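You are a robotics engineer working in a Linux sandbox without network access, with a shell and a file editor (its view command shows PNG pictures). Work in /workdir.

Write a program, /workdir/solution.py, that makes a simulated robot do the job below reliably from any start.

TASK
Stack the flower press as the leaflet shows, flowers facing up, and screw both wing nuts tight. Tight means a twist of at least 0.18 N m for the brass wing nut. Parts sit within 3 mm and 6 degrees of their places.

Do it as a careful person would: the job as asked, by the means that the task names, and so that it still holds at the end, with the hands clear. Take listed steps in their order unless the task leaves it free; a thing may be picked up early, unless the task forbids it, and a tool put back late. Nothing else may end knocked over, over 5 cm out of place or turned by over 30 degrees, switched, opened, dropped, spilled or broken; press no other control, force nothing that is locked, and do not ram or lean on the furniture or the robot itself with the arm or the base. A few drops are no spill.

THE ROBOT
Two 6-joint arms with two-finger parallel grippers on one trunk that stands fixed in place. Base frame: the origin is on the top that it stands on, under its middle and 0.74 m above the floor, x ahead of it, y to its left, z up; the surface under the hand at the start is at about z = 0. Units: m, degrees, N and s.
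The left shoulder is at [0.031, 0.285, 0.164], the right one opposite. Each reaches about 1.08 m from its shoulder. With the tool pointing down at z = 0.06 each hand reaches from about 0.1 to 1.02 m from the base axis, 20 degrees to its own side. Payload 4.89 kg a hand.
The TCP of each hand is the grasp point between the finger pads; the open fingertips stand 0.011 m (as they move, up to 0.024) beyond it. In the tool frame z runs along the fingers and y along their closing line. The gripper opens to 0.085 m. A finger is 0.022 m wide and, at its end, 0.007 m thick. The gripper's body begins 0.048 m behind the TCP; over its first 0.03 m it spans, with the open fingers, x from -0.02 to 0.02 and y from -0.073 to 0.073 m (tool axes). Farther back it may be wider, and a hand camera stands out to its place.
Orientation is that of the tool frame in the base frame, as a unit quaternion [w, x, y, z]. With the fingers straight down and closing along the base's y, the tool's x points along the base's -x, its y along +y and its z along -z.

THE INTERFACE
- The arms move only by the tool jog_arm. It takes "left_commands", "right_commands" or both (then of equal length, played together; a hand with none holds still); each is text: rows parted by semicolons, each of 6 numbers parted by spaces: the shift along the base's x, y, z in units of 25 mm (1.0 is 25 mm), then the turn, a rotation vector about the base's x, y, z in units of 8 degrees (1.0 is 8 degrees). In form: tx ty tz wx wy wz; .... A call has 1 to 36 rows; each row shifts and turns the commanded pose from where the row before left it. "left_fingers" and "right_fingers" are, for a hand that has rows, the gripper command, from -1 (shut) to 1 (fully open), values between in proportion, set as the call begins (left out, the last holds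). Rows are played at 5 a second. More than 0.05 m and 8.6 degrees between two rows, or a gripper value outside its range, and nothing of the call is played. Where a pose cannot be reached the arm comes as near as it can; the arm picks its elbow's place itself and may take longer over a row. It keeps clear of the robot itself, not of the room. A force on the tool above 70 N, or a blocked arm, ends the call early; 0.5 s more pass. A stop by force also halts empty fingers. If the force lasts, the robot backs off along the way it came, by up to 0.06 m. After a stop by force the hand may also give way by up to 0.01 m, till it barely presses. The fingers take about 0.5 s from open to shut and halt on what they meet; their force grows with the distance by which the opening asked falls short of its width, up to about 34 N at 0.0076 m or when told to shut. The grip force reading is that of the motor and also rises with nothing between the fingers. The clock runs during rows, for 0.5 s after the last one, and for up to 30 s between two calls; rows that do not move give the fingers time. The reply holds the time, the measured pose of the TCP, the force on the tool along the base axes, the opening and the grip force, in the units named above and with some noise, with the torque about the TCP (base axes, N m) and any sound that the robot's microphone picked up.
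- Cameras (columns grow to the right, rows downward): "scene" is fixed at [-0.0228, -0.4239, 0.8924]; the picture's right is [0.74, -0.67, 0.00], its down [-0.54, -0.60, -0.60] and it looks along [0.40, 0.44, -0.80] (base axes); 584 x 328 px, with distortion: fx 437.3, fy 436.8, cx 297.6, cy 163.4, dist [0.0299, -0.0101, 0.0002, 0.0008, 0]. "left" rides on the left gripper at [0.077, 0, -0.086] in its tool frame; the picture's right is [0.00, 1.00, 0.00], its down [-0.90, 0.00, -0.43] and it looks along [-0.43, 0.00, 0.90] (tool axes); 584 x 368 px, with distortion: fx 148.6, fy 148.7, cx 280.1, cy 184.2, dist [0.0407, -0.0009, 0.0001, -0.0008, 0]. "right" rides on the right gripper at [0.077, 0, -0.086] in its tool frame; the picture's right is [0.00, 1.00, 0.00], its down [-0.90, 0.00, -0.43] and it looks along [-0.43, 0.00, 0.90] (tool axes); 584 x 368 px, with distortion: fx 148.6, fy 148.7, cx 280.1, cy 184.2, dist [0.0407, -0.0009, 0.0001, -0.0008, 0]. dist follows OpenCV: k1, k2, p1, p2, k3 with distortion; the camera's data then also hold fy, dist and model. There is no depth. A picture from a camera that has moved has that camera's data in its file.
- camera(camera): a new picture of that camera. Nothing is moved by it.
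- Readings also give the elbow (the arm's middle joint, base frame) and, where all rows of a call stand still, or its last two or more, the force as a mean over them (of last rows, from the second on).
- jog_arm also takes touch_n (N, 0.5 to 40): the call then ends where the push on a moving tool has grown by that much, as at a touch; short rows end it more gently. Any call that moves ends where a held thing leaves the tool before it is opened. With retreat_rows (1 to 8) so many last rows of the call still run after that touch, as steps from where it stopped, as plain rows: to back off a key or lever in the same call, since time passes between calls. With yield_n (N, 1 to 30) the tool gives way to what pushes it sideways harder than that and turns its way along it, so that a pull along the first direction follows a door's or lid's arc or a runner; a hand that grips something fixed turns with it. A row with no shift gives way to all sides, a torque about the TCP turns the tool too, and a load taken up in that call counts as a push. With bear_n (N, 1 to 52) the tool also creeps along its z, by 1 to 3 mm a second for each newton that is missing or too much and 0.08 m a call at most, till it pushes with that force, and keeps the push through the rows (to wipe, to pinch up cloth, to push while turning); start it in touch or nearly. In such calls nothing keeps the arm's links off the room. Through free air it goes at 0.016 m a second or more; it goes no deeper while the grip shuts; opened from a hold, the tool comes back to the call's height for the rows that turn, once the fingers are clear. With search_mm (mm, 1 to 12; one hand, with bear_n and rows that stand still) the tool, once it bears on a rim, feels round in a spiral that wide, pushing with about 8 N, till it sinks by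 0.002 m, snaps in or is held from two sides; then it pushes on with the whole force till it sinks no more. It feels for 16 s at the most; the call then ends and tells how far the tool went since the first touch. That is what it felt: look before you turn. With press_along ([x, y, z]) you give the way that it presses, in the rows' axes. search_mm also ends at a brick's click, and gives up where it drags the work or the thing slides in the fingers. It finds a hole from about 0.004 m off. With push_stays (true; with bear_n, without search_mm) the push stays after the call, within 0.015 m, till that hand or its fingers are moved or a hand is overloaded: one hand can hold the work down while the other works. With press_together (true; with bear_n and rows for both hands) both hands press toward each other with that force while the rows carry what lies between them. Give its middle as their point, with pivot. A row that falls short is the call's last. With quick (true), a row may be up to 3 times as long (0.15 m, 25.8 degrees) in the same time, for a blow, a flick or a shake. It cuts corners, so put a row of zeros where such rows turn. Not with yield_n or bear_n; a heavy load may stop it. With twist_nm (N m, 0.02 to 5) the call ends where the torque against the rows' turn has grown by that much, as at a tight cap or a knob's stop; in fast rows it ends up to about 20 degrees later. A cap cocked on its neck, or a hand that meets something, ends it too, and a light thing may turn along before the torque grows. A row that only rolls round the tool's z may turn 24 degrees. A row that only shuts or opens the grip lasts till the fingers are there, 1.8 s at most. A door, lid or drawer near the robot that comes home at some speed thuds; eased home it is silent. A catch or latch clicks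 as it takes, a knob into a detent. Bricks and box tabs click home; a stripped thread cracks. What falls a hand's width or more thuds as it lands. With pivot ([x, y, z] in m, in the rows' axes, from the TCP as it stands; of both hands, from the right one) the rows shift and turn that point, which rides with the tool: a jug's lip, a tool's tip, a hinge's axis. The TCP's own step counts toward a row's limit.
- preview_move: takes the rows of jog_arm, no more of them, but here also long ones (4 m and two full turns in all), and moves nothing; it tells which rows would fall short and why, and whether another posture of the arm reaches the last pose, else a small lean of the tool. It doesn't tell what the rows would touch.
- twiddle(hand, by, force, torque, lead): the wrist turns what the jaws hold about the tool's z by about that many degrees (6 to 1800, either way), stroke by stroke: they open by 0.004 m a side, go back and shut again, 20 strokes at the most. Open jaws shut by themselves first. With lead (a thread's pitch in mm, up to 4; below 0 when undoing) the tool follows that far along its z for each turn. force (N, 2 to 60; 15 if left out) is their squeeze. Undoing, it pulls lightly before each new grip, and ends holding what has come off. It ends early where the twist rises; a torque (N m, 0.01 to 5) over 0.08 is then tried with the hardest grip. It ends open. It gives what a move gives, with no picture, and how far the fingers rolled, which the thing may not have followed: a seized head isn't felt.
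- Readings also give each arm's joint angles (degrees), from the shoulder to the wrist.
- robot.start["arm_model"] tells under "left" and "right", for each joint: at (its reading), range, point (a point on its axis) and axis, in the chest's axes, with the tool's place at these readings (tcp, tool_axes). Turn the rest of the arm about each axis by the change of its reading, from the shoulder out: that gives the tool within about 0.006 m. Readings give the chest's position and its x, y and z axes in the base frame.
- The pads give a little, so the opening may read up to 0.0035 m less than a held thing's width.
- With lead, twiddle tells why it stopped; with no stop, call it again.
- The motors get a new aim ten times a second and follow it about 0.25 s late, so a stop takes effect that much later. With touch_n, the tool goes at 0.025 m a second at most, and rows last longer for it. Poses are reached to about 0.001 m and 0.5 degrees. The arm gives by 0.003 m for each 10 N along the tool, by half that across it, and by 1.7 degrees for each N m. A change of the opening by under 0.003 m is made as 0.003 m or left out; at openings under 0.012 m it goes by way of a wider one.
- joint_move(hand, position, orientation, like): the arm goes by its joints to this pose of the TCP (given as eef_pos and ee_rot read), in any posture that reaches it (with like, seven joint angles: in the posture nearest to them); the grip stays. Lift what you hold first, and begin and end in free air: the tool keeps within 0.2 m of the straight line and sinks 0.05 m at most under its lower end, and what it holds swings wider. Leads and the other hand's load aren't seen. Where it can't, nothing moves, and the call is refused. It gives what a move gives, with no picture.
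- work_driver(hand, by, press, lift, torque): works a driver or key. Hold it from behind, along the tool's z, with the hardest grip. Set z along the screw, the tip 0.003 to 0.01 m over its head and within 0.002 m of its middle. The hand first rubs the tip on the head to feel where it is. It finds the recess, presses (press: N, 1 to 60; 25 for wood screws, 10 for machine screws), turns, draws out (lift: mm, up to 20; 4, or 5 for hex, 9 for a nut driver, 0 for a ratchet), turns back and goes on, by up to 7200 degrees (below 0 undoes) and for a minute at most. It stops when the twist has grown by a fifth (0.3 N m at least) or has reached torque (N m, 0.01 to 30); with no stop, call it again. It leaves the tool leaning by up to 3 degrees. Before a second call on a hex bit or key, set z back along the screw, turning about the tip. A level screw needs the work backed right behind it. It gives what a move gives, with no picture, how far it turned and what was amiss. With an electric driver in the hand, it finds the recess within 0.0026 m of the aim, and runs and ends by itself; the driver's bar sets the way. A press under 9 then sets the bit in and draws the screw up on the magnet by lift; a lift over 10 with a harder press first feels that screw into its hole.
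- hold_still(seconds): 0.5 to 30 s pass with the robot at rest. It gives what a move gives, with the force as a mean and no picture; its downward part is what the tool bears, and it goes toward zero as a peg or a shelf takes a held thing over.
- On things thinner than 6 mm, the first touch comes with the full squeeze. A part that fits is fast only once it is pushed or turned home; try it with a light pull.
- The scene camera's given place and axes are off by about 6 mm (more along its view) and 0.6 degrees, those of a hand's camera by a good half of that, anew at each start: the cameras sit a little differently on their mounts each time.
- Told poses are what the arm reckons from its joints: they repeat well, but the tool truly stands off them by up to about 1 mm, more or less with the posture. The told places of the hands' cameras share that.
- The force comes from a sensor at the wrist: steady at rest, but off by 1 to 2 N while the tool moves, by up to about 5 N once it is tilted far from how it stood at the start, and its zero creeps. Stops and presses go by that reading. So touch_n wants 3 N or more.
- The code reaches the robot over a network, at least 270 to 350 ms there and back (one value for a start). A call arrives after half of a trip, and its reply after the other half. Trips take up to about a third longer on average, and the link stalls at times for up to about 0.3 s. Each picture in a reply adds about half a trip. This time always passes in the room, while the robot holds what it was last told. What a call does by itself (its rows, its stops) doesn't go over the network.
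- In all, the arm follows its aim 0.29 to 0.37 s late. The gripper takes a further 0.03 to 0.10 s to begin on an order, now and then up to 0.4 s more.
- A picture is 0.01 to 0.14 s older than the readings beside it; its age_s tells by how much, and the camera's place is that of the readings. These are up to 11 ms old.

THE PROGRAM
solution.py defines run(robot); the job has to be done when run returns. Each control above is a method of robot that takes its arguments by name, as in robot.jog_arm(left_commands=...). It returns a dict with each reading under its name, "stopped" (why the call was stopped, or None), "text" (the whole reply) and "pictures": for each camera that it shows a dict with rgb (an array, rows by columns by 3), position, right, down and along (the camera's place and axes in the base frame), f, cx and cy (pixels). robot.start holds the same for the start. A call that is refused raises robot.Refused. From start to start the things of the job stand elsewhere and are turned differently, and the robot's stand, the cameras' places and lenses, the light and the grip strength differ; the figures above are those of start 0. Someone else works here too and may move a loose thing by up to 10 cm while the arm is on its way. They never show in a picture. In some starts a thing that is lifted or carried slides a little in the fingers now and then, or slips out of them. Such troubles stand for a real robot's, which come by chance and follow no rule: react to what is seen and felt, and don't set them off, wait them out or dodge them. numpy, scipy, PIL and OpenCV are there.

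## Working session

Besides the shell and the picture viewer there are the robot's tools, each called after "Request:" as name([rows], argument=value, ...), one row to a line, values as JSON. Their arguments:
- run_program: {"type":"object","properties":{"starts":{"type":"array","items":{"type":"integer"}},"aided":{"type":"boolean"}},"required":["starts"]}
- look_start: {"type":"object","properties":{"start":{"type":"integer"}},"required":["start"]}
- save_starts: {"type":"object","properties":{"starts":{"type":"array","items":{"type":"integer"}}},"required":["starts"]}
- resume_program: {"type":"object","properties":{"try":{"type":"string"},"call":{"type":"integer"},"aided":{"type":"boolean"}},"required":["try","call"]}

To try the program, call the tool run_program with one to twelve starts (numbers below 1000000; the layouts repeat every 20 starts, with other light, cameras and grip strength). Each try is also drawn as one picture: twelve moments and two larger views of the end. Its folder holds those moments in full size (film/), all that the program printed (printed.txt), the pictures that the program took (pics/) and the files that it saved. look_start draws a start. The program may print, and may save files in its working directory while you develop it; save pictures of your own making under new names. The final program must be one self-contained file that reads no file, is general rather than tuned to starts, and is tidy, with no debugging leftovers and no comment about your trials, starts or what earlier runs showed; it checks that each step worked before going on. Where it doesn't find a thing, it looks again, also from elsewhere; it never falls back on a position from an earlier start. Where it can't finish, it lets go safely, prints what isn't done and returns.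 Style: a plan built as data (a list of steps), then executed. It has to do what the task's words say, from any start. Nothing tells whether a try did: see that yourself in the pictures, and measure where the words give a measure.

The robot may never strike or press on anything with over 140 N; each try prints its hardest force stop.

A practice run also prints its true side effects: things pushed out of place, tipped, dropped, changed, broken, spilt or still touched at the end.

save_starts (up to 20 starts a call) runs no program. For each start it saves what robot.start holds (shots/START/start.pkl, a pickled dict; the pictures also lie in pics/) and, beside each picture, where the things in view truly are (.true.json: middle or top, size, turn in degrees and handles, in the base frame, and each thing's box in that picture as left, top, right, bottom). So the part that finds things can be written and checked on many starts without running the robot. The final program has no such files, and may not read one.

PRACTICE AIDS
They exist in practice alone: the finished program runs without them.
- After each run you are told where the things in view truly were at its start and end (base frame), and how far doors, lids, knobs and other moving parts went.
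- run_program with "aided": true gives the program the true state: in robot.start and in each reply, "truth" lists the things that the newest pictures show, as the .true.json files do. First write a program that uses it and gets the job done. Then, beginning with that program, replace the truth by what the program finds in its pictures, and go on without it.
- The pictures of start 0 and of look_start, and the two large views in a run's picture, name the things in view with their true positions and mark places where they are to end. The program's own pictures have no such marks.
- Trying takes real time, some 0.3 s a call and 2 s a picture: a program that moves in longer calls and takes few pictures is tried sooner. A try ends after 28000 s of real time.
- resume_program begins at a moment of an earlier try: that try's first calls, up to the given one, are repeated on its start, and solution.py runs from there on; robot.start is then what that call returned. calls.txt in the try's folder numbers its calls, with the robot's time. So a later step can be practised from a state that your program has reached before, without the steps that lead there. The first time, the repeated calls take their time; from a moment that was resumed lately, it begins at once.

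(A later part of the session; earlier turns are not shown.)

```bash
cd /workdir; cat dev/p4_task.py | head -420
```

```text
@dataclass(frozen=True)
class Plate:
    name: str
    tint: tuple
    thickness: float
    printed: bool = True


WOOD = (0.19, 0.28)
BASE = Plate("base", WOOD, 16 * MM, printed=False)
YELLOW = Plate("yellow pad", (0.11, 0.60), 8 * MM)
PINK = Plate("pink pad", (0.31, -0.11), 8 * MM)
BLUE = Plate("blue pad", (-0.175, -0.185), 8 * MM)
WHITE = Plate("white pad", (0.02, 0.04), 8 * MM, printed=False)
TOP = Plate("wooden top", WOOD, 12 * MM)
LAYERS = (YELLOW, PINK, BLUE, WHITE, TOP)  # the leaflet's order, from the base up

TIGHT = 0.28  # N m, well over the 0.18 that is asked for
TRAVEL_HEIGHT = 0.135
CLEAR_OF_WINGS = 46 * MM
SQUEEZE = 8.5 * MM  # an opening that falls this far short of a thing's width gives the full grip
PARKING = downward(0.45, 0.24, 0.62)
SURVEYS = (((0.38, -0.17, 0.24, 0), (0.38, 0.05, 0.24, 0), (0.38, 0.27, 0.24, 0)),
           ((0.32, 0.25, 0.27, -40), (0.28, 0.03, 0.27, 0), (0.32, -0.2, 0.27, 40)),
           ((0.30, -0.12, 0.26, 150), (0.34, 0.05, 0.28, 90), (0.30, 0.22, 0.26, 190)))
AROUND_BASE = ((0.05, 0.06, 0.14, 0), (0.08, 0, 0.13, 90), (0, 0.17, 0.13, 90),
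               (0.02, -0.06, 0.15, 170), (0.04, -0.1, 0.13, 0), (0, -0.17, 0.13, -90),
               (0.08, 0, 0.13, -90))

# Expected errors of a pose before it is fitted: x, y, z and the turns about them.
LEVEL = (10 * MM, 10 * MM, 5 * MM, 1e-4, 1e-4, 0.1)
FREE = (10 * MM, 10 * MM, 5 * MM, 0.05, 0.05, 0.1)
RESTING = (3 * MM, 3 * MM, 0.1 * MM, 0.002, 0.002, 0.1)
IN_HAND = (MM, MM, 0.3 * MM, 0.1, 0.1, 0.1)


def looks_like(plate, view, pose):
    """Whether the face at a pose has this plate's colour and shows its flowers, if it has any."""
    colour, printed = face_of(view, pose)
    log("   face", plate.name, colour, printed)
    if colour is None or printed != plate.printed:
        return False
    return min(LAYERS, key=lambda other: tint_distance(colour, other.tint)).tint == plate.tint


class Job:
    """What is known of the scene, and the steps that change it. Each step begins by looking,
    so that it can be taken again after a trouble."""

    def __init__(self, robot):
        self.hand, self.idle = Hand(robot, "right"), Hand(robot, "left")
        self.bench = None
        self.overview = []
        self.places = {}
        self.stacked = [BASE]
        self.press_in_doubt = False
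        self.bolts = []
        self.turned = {}  # by how many degrees the nut on each bolt has been screwed down
        self.brass = []
        self.loose_nut = None
        self.taken_from = None
        self.failed = []  # grasps that have come to nothing since the last good one

    @property
    def stack_top(self):
        return BOARD_TOP + sum(plate.thickness for plate in self.stacked)

    # Getting about.

    def travel(self, target, height=TRAVEL_HEIGHT, **options):
        """Goes up, across and down, and turns the hand only well away from the leaflet."""
        here, height = self.hand.pose, max(height, target.p[2])
        up, down = here.at_height(max(height, here.p[2])), target.at_height(height)
        across = [self.bench.off_leaflet(pose) for pose in (up, down)] if self.bench else []
        self.hand.move(up, *across, down, target, **options)

    def look_from(self, pose, **options):
        self.travel(pose, **options)
        self.hand.rest()
        return self.hand.look()

    def surveys(self):
        """Sets of views of the whole work area, each from other places than the one before."""
        for stations in SURVEYS:
            yield [self.look_from(downward(*station), opening=FULL_OPENING) for station in stations]

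    def choose(self, grasps):
        """The best untried grasp for which the wrist has the range and the hand has the room."""
        best = None
        for grasp in grasps:
            if best and grasp.cost >= best.cost:
                break
            fitted = self.bench.fitted(grasp)
            if fitted and self.hand.can_roll_to(grasp.pose) and not any(map(grasp.resembles, self.failed)):
                best = best if best and best.cost <= fitted.cost else fitted
        if best is None:
            self.failed.clear()
            raise Trouble("there is no room for the fingers")
        return best

    def take(self, grasp):
        """Feels the way to a grasp from just behind it, and shuts the jaws."""
        hand = self.hand
        self.failed.append(grasp)
        hand.settle(grasp.pose.advanced(-15 * MM), 0.5 * MM)
        touched = hand.feel(grasp.pose.advanced(grasp.grounded * 4 * MM).p - hand.pose.p)
        log("   felt", touched, grasp.pose.to_local(hand.pose.p) / MM)
        if touched and grasp.pose.to_local(hand.pose.p)[2] < -2.5 * MM:
            raise Trouble("the fingers met something on their way down")
        if touched:  # grounded fingers press a little, so that they cannot ride up on a wing
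            hand.shift((1.5 if grasp.grounded else -2) * MM * grasp.pose.R[:, 2])
        elif not grasp.grounded:
            hand.settle(grasp.pose, 0.5 * MM)
        hand.grip(grasp.width - SQUEEZE)
        log("   took", grasp.width, hand.opening, grasp.grounded, grasp.pose.to_local(hand.pose.p) / MM, hand.force)
        if not hand.holds or not grasp.width - 3.5 * MM < hand.opening < grasp.opening - 6 * MM:
            raise Trouble("the jaws did not close on the part as expected")
        self.failed.clear()
        self.taken_from = hand.pose

    def let_go(self, opening):
        """Opens the jaws and lifts them off what they held."""
        self.taken_from = None
        self.hand.grip(opening)
        self.hand.move(self.hand.pose.shifted(22 * MM * Z))

    def recover(self):
        """Puts down what the hand holds where it was taken from, and raises the hand."""
        hand = self.hand
        hand.rest()
        if self.taken_from and hand.holds:
            origin, self.taken_from = self.taken_from, None
            self.travel(origin.shifted(15 * MM * Z))
            hand.feel(-15 * MM * Z)
        self.taken_from = None
        hand.grip(hand.opening + 12 * MM)
        hand.move(hand.pose.at_height(max(hand.pose.p[2], TRAVEL_HEIGHT + 15 * MM)))

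    # Finding out where things are.

    def make_room(self):
        for hand, pose in ((self.idle, PARKING), (self.hand, downward(0.38, -0.17, 0.32))):
            hand.move(hand.pose.at_height(max(hand.pose.p[2], 0.36)), pose, opening=FULL_OPENING)

    def plates_seen(self, views, chart, plate, height):
        """Where the views show a plate whose upper face is at about a height, best first."""
        fits = []
        for guess in chart.plates(np.array(plate.tint), 3):
            view = min(views, key=lambda view: np.linalg.norm(view.camera().p - guess.p))
            pose, share = fit_plate([view], guess.at_height(height), plate.thickness, LEVEL)
            log("  candidate", plate.name, pose, share)
            on_leaflet = self.bench and self.bench.leaflet.to_local(pose.p)[0] > -15 * MM
            if share > 0.4 and not on_leaflet and looks_like(plate, view, pose):
                fits.append((share, pose))
        return [pose for _, pose in sorted(fits, key=lambda fit: -fit[0])]

    def find_parts(self):
        for self.overview in self.surveys():
            chart = Map(self.overview, RISER_TOP + 8 * MM)
            for plate in (BASE, *LAYERS):
                height = (BOARD_TOP if plate is BASE else RISER_TOP) + plate.thickness
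                seen = self.plates_seen(self.overview, chart, plate, height)
                if not seen:
                    break
                self.places[plate] = seen[0].at_height(height)
                self.bench = Bench(self.places[BASE])
            else:
                return
        raise Trouble(f"the {plate.name} is not in sight")

    def calibrate_camera(self):
        x, y, _ = self.places[BASE].p
        views = [self.look_from(downward(x + dx, y + dy, z, yaw), height=z)
                 for dx, dy, z, yaw in AROUND_BASE]
        plates = [(self.places[plate], plate.thickness) for plate in LAYERS]
        poses, misfit = calibrate(views, plates, self.hand.mount)
        log("mount", self.hand.mount * 1000, misfit)
        if misfit > 0.3:
            self.hand.mount[:] = 0
            self.find_parts()
            raise Trouble("the camera's views do not agree")
        self.places.update(zip(LAYERS, poses))
        self.overview += views
        base, _ = fit_plate(views, self.places[BASE], BASE.thickness, LEVEL, use=~ON_HOLE)
        self.place_press(base)

    def place_press(self, pose):
        """Notes where the press stands, given the pose of one of its layers."""
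        base = flat_pose(*pose.p[:2], BOARD_TOP + BASE.thickness, 90 + wrap(pose.yaw - 90, 180))
        self.places[BASE] = base
        self.bolts = list(base.at_height(BOLT_TOP).to_world(np.outer((-1, 1), HOLE_OFFSET * X)))
        self.bench.blocks["press"] = base.at_height(self.stack_top), (PLATE_LENGTH, PLATE_WIDTH)
        for k, bolt in enumerate(self.bolts):
            self.bench.blocks["bolt", k] = Pose(bolt), (10 * MM, 10 * MM)

    def find_press_if_in_doubt(self):
        if self.press_in_doubt:
            self.press_in_doubt = False
            self.place_press(self.sight_plate(self.stacked[-1])[0])

    def view_of_bolt(self, place, turned=0):
        pose = self.hand.over(place, 0.115, self.places[BASE].yaw + turned)
        return self.look_from(pose, height=0.12, opening=FULL_OPENING)

    def measure_bolt(self, guess):
        """A bolt's tip, from two opposite sides so that the camera's errors cancel."""
        tips = [bolt_tip(self.view_of_bolt(guess, turned), guess) for turned in (0, -180)]
        log("bolt", tips)
        if any(tip is None for tip in tips) or np.linalg.norm(tips[0] - tips[1]) > 2.5 * MM:
            self.press_in_doubt = True
            raise Trouble("a bolt's tip cannot be made out")
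        return np.mean(tips, axis=0)

    def map_bench(self):
        self.find_press_if_in_doubt()
        one, other = (self.measure_bolt(guess) for guess in self.bolts)
        if abs(np.linalg.norm(other - one) - 2 * HOLE_OFFSET) > 1.5 * MM:
            raise Trouble("the bolts are not as far apart as the holes")
        base = Pose((one + other) / 2, turn(Z, heading(other - one)))
        self.bench = Bench(base)
        self.place_press(base)
        self.bench.leaflet = find_leaflet(self.overview, self.bench.edge)
        self.bench.blocks["cleats"] = self.places[BASE], (PLATE_LENGTH, PLATE_WIDTH + 20 * MM)
        for plate, side in itertools.product(LAYERS, (-1, 1)):
            riser = self.places[plate].at_height(RISER_TOP) @ Pose(side * RISER_OFFSET * X)
            self.bench.blocks[plate, side] = riser, RISER_SIZE
            self.bench.blocks[plate] = self.places[plate], (PLATE_LENGTH, PLATE_WIDTH)
        log("STATE", self.hand.mount * 1000, self.bolts, self.places[BASE])

    # Stacking.

    def plate_guesses(self, plate):
        yield self.places[plate]
        for views in self.surveys():
            for height in (BOARD_TOP + 13 * MM, self.stack_top + plate.thickness, BOLT_TOP):
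                yield from self.plates_seen(views, Map(views, height), plate, height)

    def levelled(self, plate, pose):
        """A plate's measured pose, put right if it plainly lies flat on something known."""
        for level in (self.stack_top, RISER_TOP, BOARD_TOP, 0):
            if pose.tilt < 2.5 and abs(pose.p[2] - plate.thickness - level) < 2.5 * MM:
                return flat_pose(*pose.p[:2], level + plate.thickness, pose.yaw)
        return pose

    def view_of_plate(self, place, turned=0):
        height = max(TRAVEL_HEIGHT, place.p[2] + 75 * MM)
        pose = downward(*place.p[:2], height, 60 + wrap(place.yaw - 60, 180) + turned)
        return self.look_from(self.bench.off_leaflet(pose), opening=PLATE_WIDTH + 10 * MM)

    def sight_plate(self, plate):
        """Looks at a plate from two sides, and searches for it if it is not where it was."""
        for guess in self.plate_guesses(plate):
            views = [self.view_of_plate(guess, turned) for turned in (-70, 0)]
            pose, share = fit_plate(views, guess, plate.thickness, FREE)
            log("sight", plate.name, pose, share)
            if share > 0.7 and looks_like(plate, views[-1], pose):
                self.places[plate] = self.levelled(plate, pose)
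                return self.places[plate], views
        raise Trouble(f"the {plate.name} is not in sight with its face up")

    def pick_plate(self, plate, pose, views):
        """Takes a plate across its long edges. Returns its pose in the tool frame."""
        self.bench.blocks.pop(plate, None)
        grasp = self.choose(plate_grasps(pose, plate.thickness))
        close = self.look_from(grasp.pose.advanced(-15 * MM).shifted(15 * MM * Z))
        _, share = fit_plate([close], pose, plate.thickness, FREE, reaches=(4 * MM, 1.5 * MM, MM))
        seen, _ = fit_plate([*views, close], pose, plate.thickness, FREE)
        log("close", seen, share)
        if share < 0.6 or np.linalg.norm(seen.p - pose.p) > 4 * MM:
            raise Trouble(f"the {plate.name} is no longer where it was")
        seen = self.levelled(plate, seen)
        grasp.pose = seen @ pose.inverse() @ grasp.pose
        self.take(grasp)
        return Pose(self.hand.pose.to_local(seen.p) * [1, 0, 1], DOWN)

    def hover_plate(self, plate, held, seat):
        """Brings the plate over the bolts, allowing for how it is seen to lie in the fingers."""
        hover = seat.at_height(BOLT_TOP + plate.thickness + 14 * MM)
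        for _ in range(4):
            pose = hover @ held.inverse()
            view = self.look_from(pose, height=pose.p[2] + 6 * MM)
            seen, share = fit_plate([view], view.tool @ held, plate.thickness, FREE)
            now = view.tool.inverse() @ seen
            slid, pitch = now.p - held.p, to_rotvec(now.R @ held.R.T)[1]
            log("held", slid / MM, to_rotvec(now.R @ held.R.T), share, self.hand.opening)
            if share < 0.5 or not self.hand.holds:
                break
            if abs(pitch) < 4 and abs(slid[2]) < 6 * MM:
                return held.shifted(slid[0] * X)
            held = Pose(now.p * [1, 0, 1], turn(Y, pitch) @ held.R)
        raise Trouble(f"the {plate.name} is not held as it should be")

    def lower_plate(self, plate, held, seat):
        hand = self.hand
        on_tips = seat.at_height(BOLT_TOP + plate.thickness) @ held.inverse()
        end = (seat @ held.inverse()).p[2]
        hand.settle(on_tips.shifted(5 * MM * Z))
        log("settled", (hand.pose.p - on_tips.p) / MM, to_rotvec(hand.pose.R @ on_tips.R.T))
        touched = hand.feel((end - 8 * MM - hand.pose.p[2]) * Z, force=5)
        log("down", touched, (hand.pose.p - on_tips.at_height(end).p) / MM, hand.force, hand.torque)
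        if hand.pose.p[2] > end + 5 * MM:
            hand.jog([np.zeros(6)] * 3, bear_n=8, search_mm=4)
            log("searched", (hand.pose.p - on_tips.at_height(end).p) / MM, hand.force, hand.torque)
        if not touched or hand.pose.p[2] > on_tips.p[2] - 10 * MM:
            self.press_in_doubt = True
            raise Trouble(f"the {plate.name} does not go over the bolts")
        self.let_go(PLATE_WIDTH + 10 * MM)
        self.places[plate] = seat

    def lies_on(self, plate, seat):
        """Whether a plate is seen to lie flat and face up in its place on the stack."""
        if np.linalg.norm(self.places[plate].p - seat.p) > 10 * MM:
            return False
        view = self.view_of_plate(seat)
        pose, share = fit_plate([view], seat, plate.thickness, RESTING, (4 * MM, 1.5 * MM, MM), ~ON_HOLE)
        log("lies on", (pose.p - seat.p) / MM, pose.yaw, share)
        in_place = np.linalg.norm(pose.p - seat.p) < 2.5 * MM and abs(pose.yaw - seat.yaw) < 3
        return share > 0.75 and in_place and looks_like(plate, view, pose)

    def stack(self, plate):
        self.find_press_if_in_doubt()
        seat = self.places[BASE].at_height(self.stack_top + plate.thickness)
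        if not self.lies_on(plate, seat):
            held = self.pick_plate(plate, *self.sight_plate(plate))
            self.lower_plate(plate, self.hover_plate(plate, held, seat), seat)
            if not self.lies_on(plate, seat):
                raise Trouble(f"the {plate.name} does not lie flat on the stack")
        self.stacked.append(plate)
        self.place_press(seat)

    # The wing nuts.

    def nut_guesses(self):
        if self.loose_nut is not None:
            yield self.loose_nut
        for views in self.surveys():
            self.bench.mark_nuts([])
            spots = Map(views, 7 * MM, self.bench).brass_spots()
            self.brass = [spot for spot in spots if self.bench.leaflet.to_local(spot)[0] < 0 and all(
                np.linalg.norm(spot - self.bolts[k]) > 35 * MM for k in self.turned)]
            log("brass", spots, self.brass)
            yield from sorted(self.brass, key=lambda spot: self.bench.leaflet.to_local(spot)[0])

    def sight_nut(self):
        """The pose of a loose nut, from three sides; searches for one if there is need."""
        for guess in self.nut_guesses():
            height = max(0.11, guess[2] + 50 * MM)
            poses = [downward(*guess[:2], height, self.bench.board.yaw + yaw) for yaw in (70, 0, -70)]
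            views = [self.look_from(self.bench.off_leaflet(pose), height=height, opening=FULL_OPENING)
                     for pose in poses]
            nut, overlap = find_nut(views, guess)
            log("nut", nut and nutinfo(nut), overlap, nut_truth(self.hand.robot))
            if overlap > 0.66 and self.bench.leaflet.to_local(nut.p)[0] < 5 * MM:
                self.loose_nut = nut.to_world(NUT_MIDDLE)
                self.bench.mark_nuts([])
                nut = self.bench.settled(nut)
                self.bench.mark_nuts([spot for spot in self.brass
                                      if np.linalg.norm(spot - self.loose_nut) > 25 * MM])
                return nut
        raise Trouble("no loose wing nut is in sight")

    def pick_nut(self, nut):
        """Takes a nut as best it can. Returns its pose in the tool frame."""
        grasp = self.choose(nut_grasps(nut))
        log("grasp", grasp.width, lean_and_yaw(grasp.pose.R), grasp.pose.p, grasp.grounded)
        view = self.look_from(grasp.pose.advanced(-15 * MM).shifted(10 * MM * Z),
                              opening=max(grasp.opening, 36 * MM))
        seen, overlap = fit_nut([Patch(view, nut.to_world(NUT_MIDDLE))], nut, RESTING)
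        log("close", (seen.p - nut.p) / MM, nut_angle(seen, nut), overlap)
        if overlap < 0.55 or np.linalg.norm(seen.p - nut.p) > 3 * MM:
            raise Trouble("the nut is no longer where it was")
        self.hand.grip(grasp.opening)
        self.take(grasp)
        return squared_up(self.hand.pose.inverse() @ nut, self.hand.opening)

    def nut_in_hand(self, held):
        """How the nut is seen to lie in the fingers."""
        self.hand.rest()
        view = self.hand.look()
        expected = view.tool @ held
        seen, overlap = fit_nut([Patch(view, expected.to_world(NUT_MIDDLE))], expected, IN_HAND)
        seen = view.tool.inverse() @ seen
        log("in hand", (seen.to_world(NUT_MIDDLE) - held.to_world(NUT_MIDDLE)) / MM, to_rotvec(seen.R @ held.R.T), overlap, self.hand.opening, nut_truth(self.hand.robot))
        if overlap < 0.45:
            raise Trouble("the nut is not held as it should be")
        return seen

    def set_down(self, held, axes, place):
        """Sets the held nut down at a place, with the tool in an orientation."""
        hand = self.hand
        nut = Pose(np.zeros(3), axes) @ held
        offset = np.append(nut.to_world(NUT_MIDDLE / 2)[:2], nut.to_world(NUT_POINTS)[:, 2].min())
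        pose = Pose(place - offset, axes)
        self.travel(downward(*pose.p[:2], 0.15, lean_and_yaw(axes)[1]))
        hand.move(pose.at_height(0.15), pose.shifted(12 * MM * Z))
        if not hand.holds:
            raise Trouble("the nut is no longer in the fingers")
        width = hand.opening
        touched = hand.feel(pose.p - 4 * MM * Z - hand.pose.p, force=3)
        log("set down", touched, (hand.pose.p - pose.p) / MM, hand.opening, hand.force)
        self.let_go(width + 14 * MM)
        hand.move(hand.pose.at_height(0.15), downward(*hand.pose.p[:2], 0.15, hand.yaw))
        self.loose_nut = place + NUT_MIDDLE

    def stand_up(self, held):
        """Stands the held nut on the press, near enough to its end for the hand to hang over."""
        base, axis = self.places[BASE], held.R[:, 2]
        place = base.at_height(self.stack_top).to_world(20 * MM * X)
        lean = turn(Y, min(angle_between(axis, -Z), MOST_LEAN)) @ DOWN @ turn(Z, -heading(axis))
        options = [turn(Z, base.yaw + way) @ lean for way in (-10, -50)]
        self.set_down(held, next(R for R in options if self.hand.can_roll_to(Pose(place, R))), place)

    def lay_down(self, held):
        """Lays the held nut on a free part of the board, with its wings toward the robot."""
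        hand, board = self.hand, self.bench.board
        places = board.to_world([[0.06, y, 0] for y in (-0.13, 0.13, -0.22, 0.22)])
        others = [spot for spot in self.brass if np.linalg.norm(spot - self.loose_nut) > 25 * MM]
        place = min(places, key=lambda place: np.linalg.norm(place - hand.pose.p)
```

```bash
cd /workdir; sed -n 420,545p dev/p4_task.py; cat dev/p5_run.py; cat dev/p3_hand.py
```

```text
        place = min(places, key=lambda place: np.linalg.norm(place - hand.pose.p)
                    + sum(np.linalg.norm(place - spot) < 70 * MM for spot in others))
        options = [turn(Z, yaw) @ hand.pose.R for yaw in range(0, 360, 15)]
        axes = min((R for R in options if hand.can_roll_to(Pose(place, R))),
                   key=lambda R: R @ held.R[:, 2] @ board.R[:, 0])
        self.set_down(held, axes, place)

    def start_thread(self, k, held):
        """Sets the held nut on a bolt and gives it its first turn. Returns whether it took."""
        hand, bolt = self.hand, self.bolts[k]
        on_tip = downward(0, 0, 0, hand.free_yaw(bolt) + 150)
        on_tip = on_tip.shifted(bolt - on_tip.to_world(held.p))
        before = self.nut_in_hand(held)
        self.travel(on_tip.shifted(10 * MM * Z))
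        slid = self.nut_in_hand(held).to_world(NUT_MIDDLE) - before.to_world(NUT_MIDDLE)
        if np.linalg.norm(slid) > 1.2 * MM:
            return False
        hand.settle(on_tip.shifted(2 * MM * Z))
        log("over bolt", (hand.pose.p - on_tip.p) / MM)
        hand.feel(-7 * MM * Z)
        log("on bolt", (hand.pose.p - on_tip.p) / MM, hand.force)
        if on_tip.p[2] - hand.pose.p[2] < MM:
            hand.jog([np.zeros(6)] * 3, bear_n=6, search_mm=4)
            log("searched", (hand.pose.p - on_tip.p) / MM, hand.force)
            if on_tip.p[2] - hand.pose.p[2] < MM:
                return False
        start = hand.yaw
        free = hand.roll(-300, stride=15, bear_n=5, twist_nm=0.2)
        log("first turn", free, start - hand.yaw, (hand.pose.p - on_tip.p) / MM, hand.force, hand.torque)
        if not free:
            hand.roll(start - hand.yaw + 15, stride=15)
            return False
        self.turned[k], self.loose_nut = start - hand.yaw, None
        self.let_go(CLEAR_OF_WINGS)
        return True

    def nut_on(self, k):
        """The pose of the nut that sits on a bolt, or None."""
        left = max(BOLT_TOP - 2 * MM - THREAD_PITCH * self.turned.get(k, 0) / 360, self.stack_top)
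        trials = [flat_pose(*self.bolts[k][:2], left, yaw) for yaw in range(0, 180, 10)]
        patch = Patch(self.view_of_bolt(self.bolts[k]), trials[0].to_world(NUT_MIDDLE))
        nut, overlap = fit_nut([patch], max(trials, key=patch.overlap), RESTING)
        log("on bolt?", k, (nut.p - self.bolts[k]) / MM, nut.yaw, overlap, nut_truth(self.hand.robot))
        return nut if overlap > 0.55 and np.linalg.norm(nut.p - trials[0].p) < 3 * MM else None

    def put_nut_on(self, k):
        """Brings a loose nut onto a bolt, changing the grip on it as often as that takes."""
        self.turned.pop(k, None)
        self.bolts[k] = self.measure_bolt(self.bolts[k])
        for _ in range(6):
            held = self.pick_nut(self.sight_nut())
            by_boss = 12 * MM < self.hand.opening < 17 * MM
            straight = angle_between(held.R[:, 2], -Z) < 3 and abs(held.p[0]) < 2 * MM
            if by_boss and straight and self.start_thread(k, held):
                return
            (self.stand_up if can_stand_up(held.R[:, 2]) else self.lay_down)(held)
        raise Trouble("the nut does not go onto its bolt")

    def last_degrees(self, zero):
        """Turns on in small steps until the nut is tight or the wrist's range ends. Returns the
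        twist, if most of it is still there a moment later."""
        hand, twist = self.hand, 0.0
        while twist < TIGHT and hand.yaw > hand.free_yaw(hand.pose.p) - 155:
            hand.jog([[0, 0, 0, 0, 0, -5], np.zeros(6), np.zeros(6)])
            twist = hand.torque[2] - zero
            log("   creep", twist, hand.yaw, hand.opening)
            if twist >= TIGHT:
                hand.rest()
                log("   rested", hand.torque[2] - zero)
                twist = min(twist, 2 * (hand.torque[2] - zero))
        return twist

    def tighten(self, k, nut, seated):
        """Screws a nut down in half turns, with a new grip on its boss for each."""
        hand, wings = self.hand, nut.yaw
        middle = hand.free_yaw(nut.p)
        height = self.stack_top + 3 * MM + tip_reach(2 * BOSS_RADIUS)
        for stroke in range(24):
            start = middle + 70 + wrap(wings - middle - 70, 180)
            pose = downward(*self.bolts[k][:2], height, start)
            if stroke == 0:
                self.travel(pose.at_height(0.125), height=0.125, opening=CLEAR_OF_WINGS)
                hand.move(pose, touch_n=5)
            else:
                hand.roll(start - hand.yaw, stride=22.5)
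            hand.settle(pose, 0.9 * MM)
            zero = hand.torque[2]
            hand.grip(0)
            if not 11 * MM < hand.opening < 17 * MM:
                raise Trouble("the jaws did not close on the nut's boss")
            seated = seated or not hand.roll(middle - 25 - hand.yaw, sink=0.7 * THREAD_PITCH,
                                             stride=15, twist_nm=0.14)
            twist = self.last_degrees(zero) if seated else 0.0
            log("stroke", stroke, start - hand.yaw, (hand.pose.p - pose.p) / MM, hand.opening, hand.force, hand.torque[2] - zero)
            self.turned[k] += start - hand.yaw
            hand.grip(CLEAR_OF_WINGS)
            if twist >= TIGHT:
                hand.move(hand.pose.at_height(TRAVEL_HEIGHT))
                print(f"nut {k + 1}: {twist:.2f} N m after {self.turned[k] / 360:.1f} turns")
                return
            wings, seated = hand.yaw, twist > 0.12
        raise Trouble("the nut turns without getting tight")

    def screw_on(self, k):
        self.find_press_if_in_doubt()
        nut = self.nut_on(k) if k in self.turned else None
        if nut is None:
            self.put_nut_on(k)
            nut = self.nut_on(k)
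        if nut is None:
            raise Trouble("the nut did not stay on its bolt")
        self.bench.blocks["wings", k] = Pose(self.bolts[k] + 11 * MM * Z), (36 * MM, 36 * MM)
        self.tighten(k, nut, seated=False)

    def check_nut(self, k):
        """Sees that a nut is on its bolt and has run down far enough, and tries it again."""
        nut = self.nut_on(k)
        if nut is None or THREAD_PITCH * self.turned[k] / 360 < BOLT_TOP - self.stack_top - 4 * MM:
            raise Trouble("the nut is not down on the press")
        self.tighten(k, nut, seated=True)

    def withdraw(self):
        self.hand.move(self.hand.pose.at_height(0.26), opening=FULL_OPENING)


@dataclass
class Step:
    """A method of Job with its arguments."""
    name: str
    action: Callable
    arguments: tuple = ()


PLAN = [
    Step("make room", Job.make_room),
    Step("find the parts", Job.find_parts),
    Step("calibrate the hand's camera", Job.calibrate_camera),
    Step("measure the bolts and the leaflet", Job.map_bench),
    *(Step(f"stack the {plate.name}", Job.stack, (plate,)) for plate in LAYERS),
    Step("screw the first wing nut tight", Job.screw_on, (0,)),
    Step("screw the second wing nut tight", Job.screw_on, (1,)),
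    Step("check the second wing nut", Job.check_nut, (1,)),
    Step("check the first wing nut", Job.check_nut, (0,)),
    Step("take the hand away", Job.withdraw),
]
ATTEMPTS = 8


def succeeds(robot, name, action, *arguments):
    try:
        action(*arguments)
        return True
    except (Trouble, robot.Refused) as trouble:
        print(f"{name}: {trouble}")
        log("TROUBLE", name, trouble)
        return False


def execute(robot, job, plan):
    """Takes the steps in their order. Returns those that are left undone."""
    for index, step in enumerate(plan):
        for _ in range(ATTEMPTS):
            log("STEP", step.name, robot.clock)
            if succeeds(robot, step.name, step.action, job, *step.arguments):
                break
            succeeds(robot, "let go safely", job.recover)
        else:
            return plan[index:]
    return []


def run(robot):
    undone = execute(robot, Job(robot), PLAN)
    print("Not done: " + "; ".join(step.name for step in undone) if undone else "Done.")
class Trouble(Exception):
    """A step did not go as planned."""


def downward(x, y, z, yaw=0.0):
    """A tool pose with the fingers straight down; the camera looks in the direction of yaw."""
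    return Pose(np.array([x, y, z], float), turn(Z, yaw) @ DOWN)


def lean_and_yaw(orientation):
    """Splits a tool orientation into a lean (rotation vector, radians) and a yaw before it."""
    back = -orientation[:, 2]
    lean = unit(np.cross(Z, back)) * math.acos(np.clip(back[2], -1, 1))
    return lean, heading(-from_rotvec(-lean) @ orientation[:, 0])


class Hand:
    """One arm with its gripper and its camera."""

    SHIFT_UNIT, TURN_UNIT, MOST_ROWS = 25 * MM, 8.0, 36
    WRIST_RANGE = 168.0

    def __init__(self, robot, side):
        self.robot, self.side = robot, side
        self.mount = np.zeros(6)
        self.asked = FULL_OPENING
        self.foot = np.array(robot.start["arm_model"][side]["point"][0][:2])
        self.read(robot.start)

    def read(self, reply):
        w, x, y, z = reply[f"{self.side}_ee_rot"]
        self.pose = Pose(np.array(reply[f"{self.side}_eef_pos"]),
                         Rotation.from_quat([x, y, z, w]).as_matrix())
        self.force = np.array(reply[f"{self.side}_force"])
        self.torque = np.array(reply[f"{self.side}_torque"])
        self.opening = reply[f"{self.side}_grip_width"]
        self.wrist = reply[f"{self.side}_joint angles"][-1]
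        self.stopped = reply["stopped"]

    def rows(self, steps):
        scale = [self.SHIFT_UNIT] * 3 + [self.TURN_UNIT] * 3
        return ";".join(" ".join(f"{v:.4f}" for v in step / scale) for step in np.array(steps))

    def jog(self, steps, opening=None, **options):
        """Plays steps (shift in m, turn in degrees). Returns whether all of them were played."""
        if opening is not None:
            self.asked = float(np.clip(opening, 0, FULL_OPENING))
            options[f"{self.side}_fingers"] = 2 * self.asked / FULL_OPENING - 1
        for first in range(0, len(steps), self.MOST_ROWS):
            options[f"{self.side}_commands"] = self.rows(steps[first:first + self.MOST_ROWS])
            self.read(self.robot.jog_arm(**options))
            if self.stopped and "left the tool" in self.stopped:
                raise Trouble("the part slipped out of the fingers")
            if self.stopped:
                return False
        return True

    def free_yaw(self, point):
        """The yaw at which the wrist stands in the middle of its range, at a point."""
        reach = point[:2] - self.foot
        offset = math.degrees(math.asin(min(0.127 / np.linalg.norm(reach), 1)))
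        return heading(reach) + (offset if self.side == "left" else -offset)

    def can_roll_to(self, pose):
        return abs(wrap(lean_and_yaw(pose.R)[1] - self.free_yaw(pose.p))) < self.WRIST_RANGE

    def route(self, targets, stride):
        """Steps along straight lines through the targets, never rolling the wrist past its end."""
        steps, here = [], self.pose
        for target in targets:
            ends = []
            for pose in (here, target):
                lean, yaw = lean_and_yaw(pose.R)
                middle = self.free_yaw(pose.p)
                ends.append(np.array([*pose.p, *lean, middle + wrap(yaw - middle)]))
            change = ends[1] - ends[0]
            if target is not targets[-1] and np.abs(change).max() < 1e-6:
                continue
            swing = math.degrees(np.linalg.norm(change[3:6])) + abs(change[6])
            count = max(1, math.ceil(np.linalg.norm(change[:3]) / stride), math.ceil(swing / 8.4))
            for k in range(1, count + 1):
                state = ends[0] + change * k / count
                pose = Pose(state[:3], from_rotvec(state[3:6]) @ turn(Z, state[6]) @ DOWN)
                steps.append([*(pose.p - here.p), *to_rotvec(pose.R @ here.R.T)])
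                here = pose
            if count > 1 and target is not targets[-1]:
                steps.append(np.zeros(6))
        return steps

    def move(self, *targets, stride=35 * MM, **options):
        """Goes through the targets; raises if the hand is stopped or falls short."""
        for way in (targets, targets[-1:]):
            if not self.jog(self.route(way, stride), **options):
                raise Trouble(f"the hand was stopped: {self.stopped}")
            miss = np.linalg.norm(self.pose.p - targets[-1].p)
            if not 5 * MM < miss < 25 * MM:
                break
        if miss > 8 * MM:
            raise Trouble("the hand cannot reach its aim")

    def settle(self, target, within=0.25 * MM):
        """Takes out what is left of the way to a pose in free air."""
        for _ in range(4):
            shift, twist = target.p - self.pose.p, to_rotvec(target.R @ self.pose.R.T)
            if np.linalg.norm(shift) < within and np.linalg.norm(twist) < 0.25:
                return
            self.jog(self.route([target], 10 * MM) + [np.zeros(6)])

    def shift(self, way, stride=20 * MM, **options):
        """Shifts the commanded pose. Returns whether the whole way was gone."""
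        count = max(1, math.ceil(np.linalg.norm(way) / stride))
        return self.jog([[*(np.array(way) / count), 0, 0, 0]] * count, **options)

    def feel(self, way, force=4):
        """Creeps along a way until it touches something. Returns whether it did."""
        return not self.shift(way, stride=3 * MM, touch_n=force)

    def roll(self, degrees, sink=0.0, stride=8.0, **options):
        """Turns about the vertical while sinking. Returns whether the whole turn was made."""
        count = max(1, math.ceil(abs(degrees) / stride))
        return self.jog([np.array([0, 0, -sink, 0, 0, degrees]) / count] * count, **options)

    @property
    def yaw(self):
        """The yaw of a downward hand, counted on from the middle of the wrist's range."""
        middle = self.free_yaw(self.pose.p)
        return middle + wrap(lean_and_yaw(self.pose.R)[1] - middle)

    def grip(self, opening):
        self.jog([np.zeros(6)], opening)

    @property
    def holds(self):
        return self.opening > self.asked + 1.5 * MM

    def rest(self):
        """Stands still for a moment, which gives steady force readings."""
        self.jog([np.zeros(6)] * 2)

    def look(self):
        picture = self.robot.camera(camera=self.side)["pictures"][self.side]
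        return View(picture, self.pose.p, self.opening, self.mount)

    def over(self, point, height, yaw):
        """The downward pose that puts the camera straight above a point."""
        pose = downward(point[0], point[1], height, yaw)
        return pose.shifted(-(pose.R @ (CAMERA_PLACE + self.mount[:3])) * [1, 1, 0])
```

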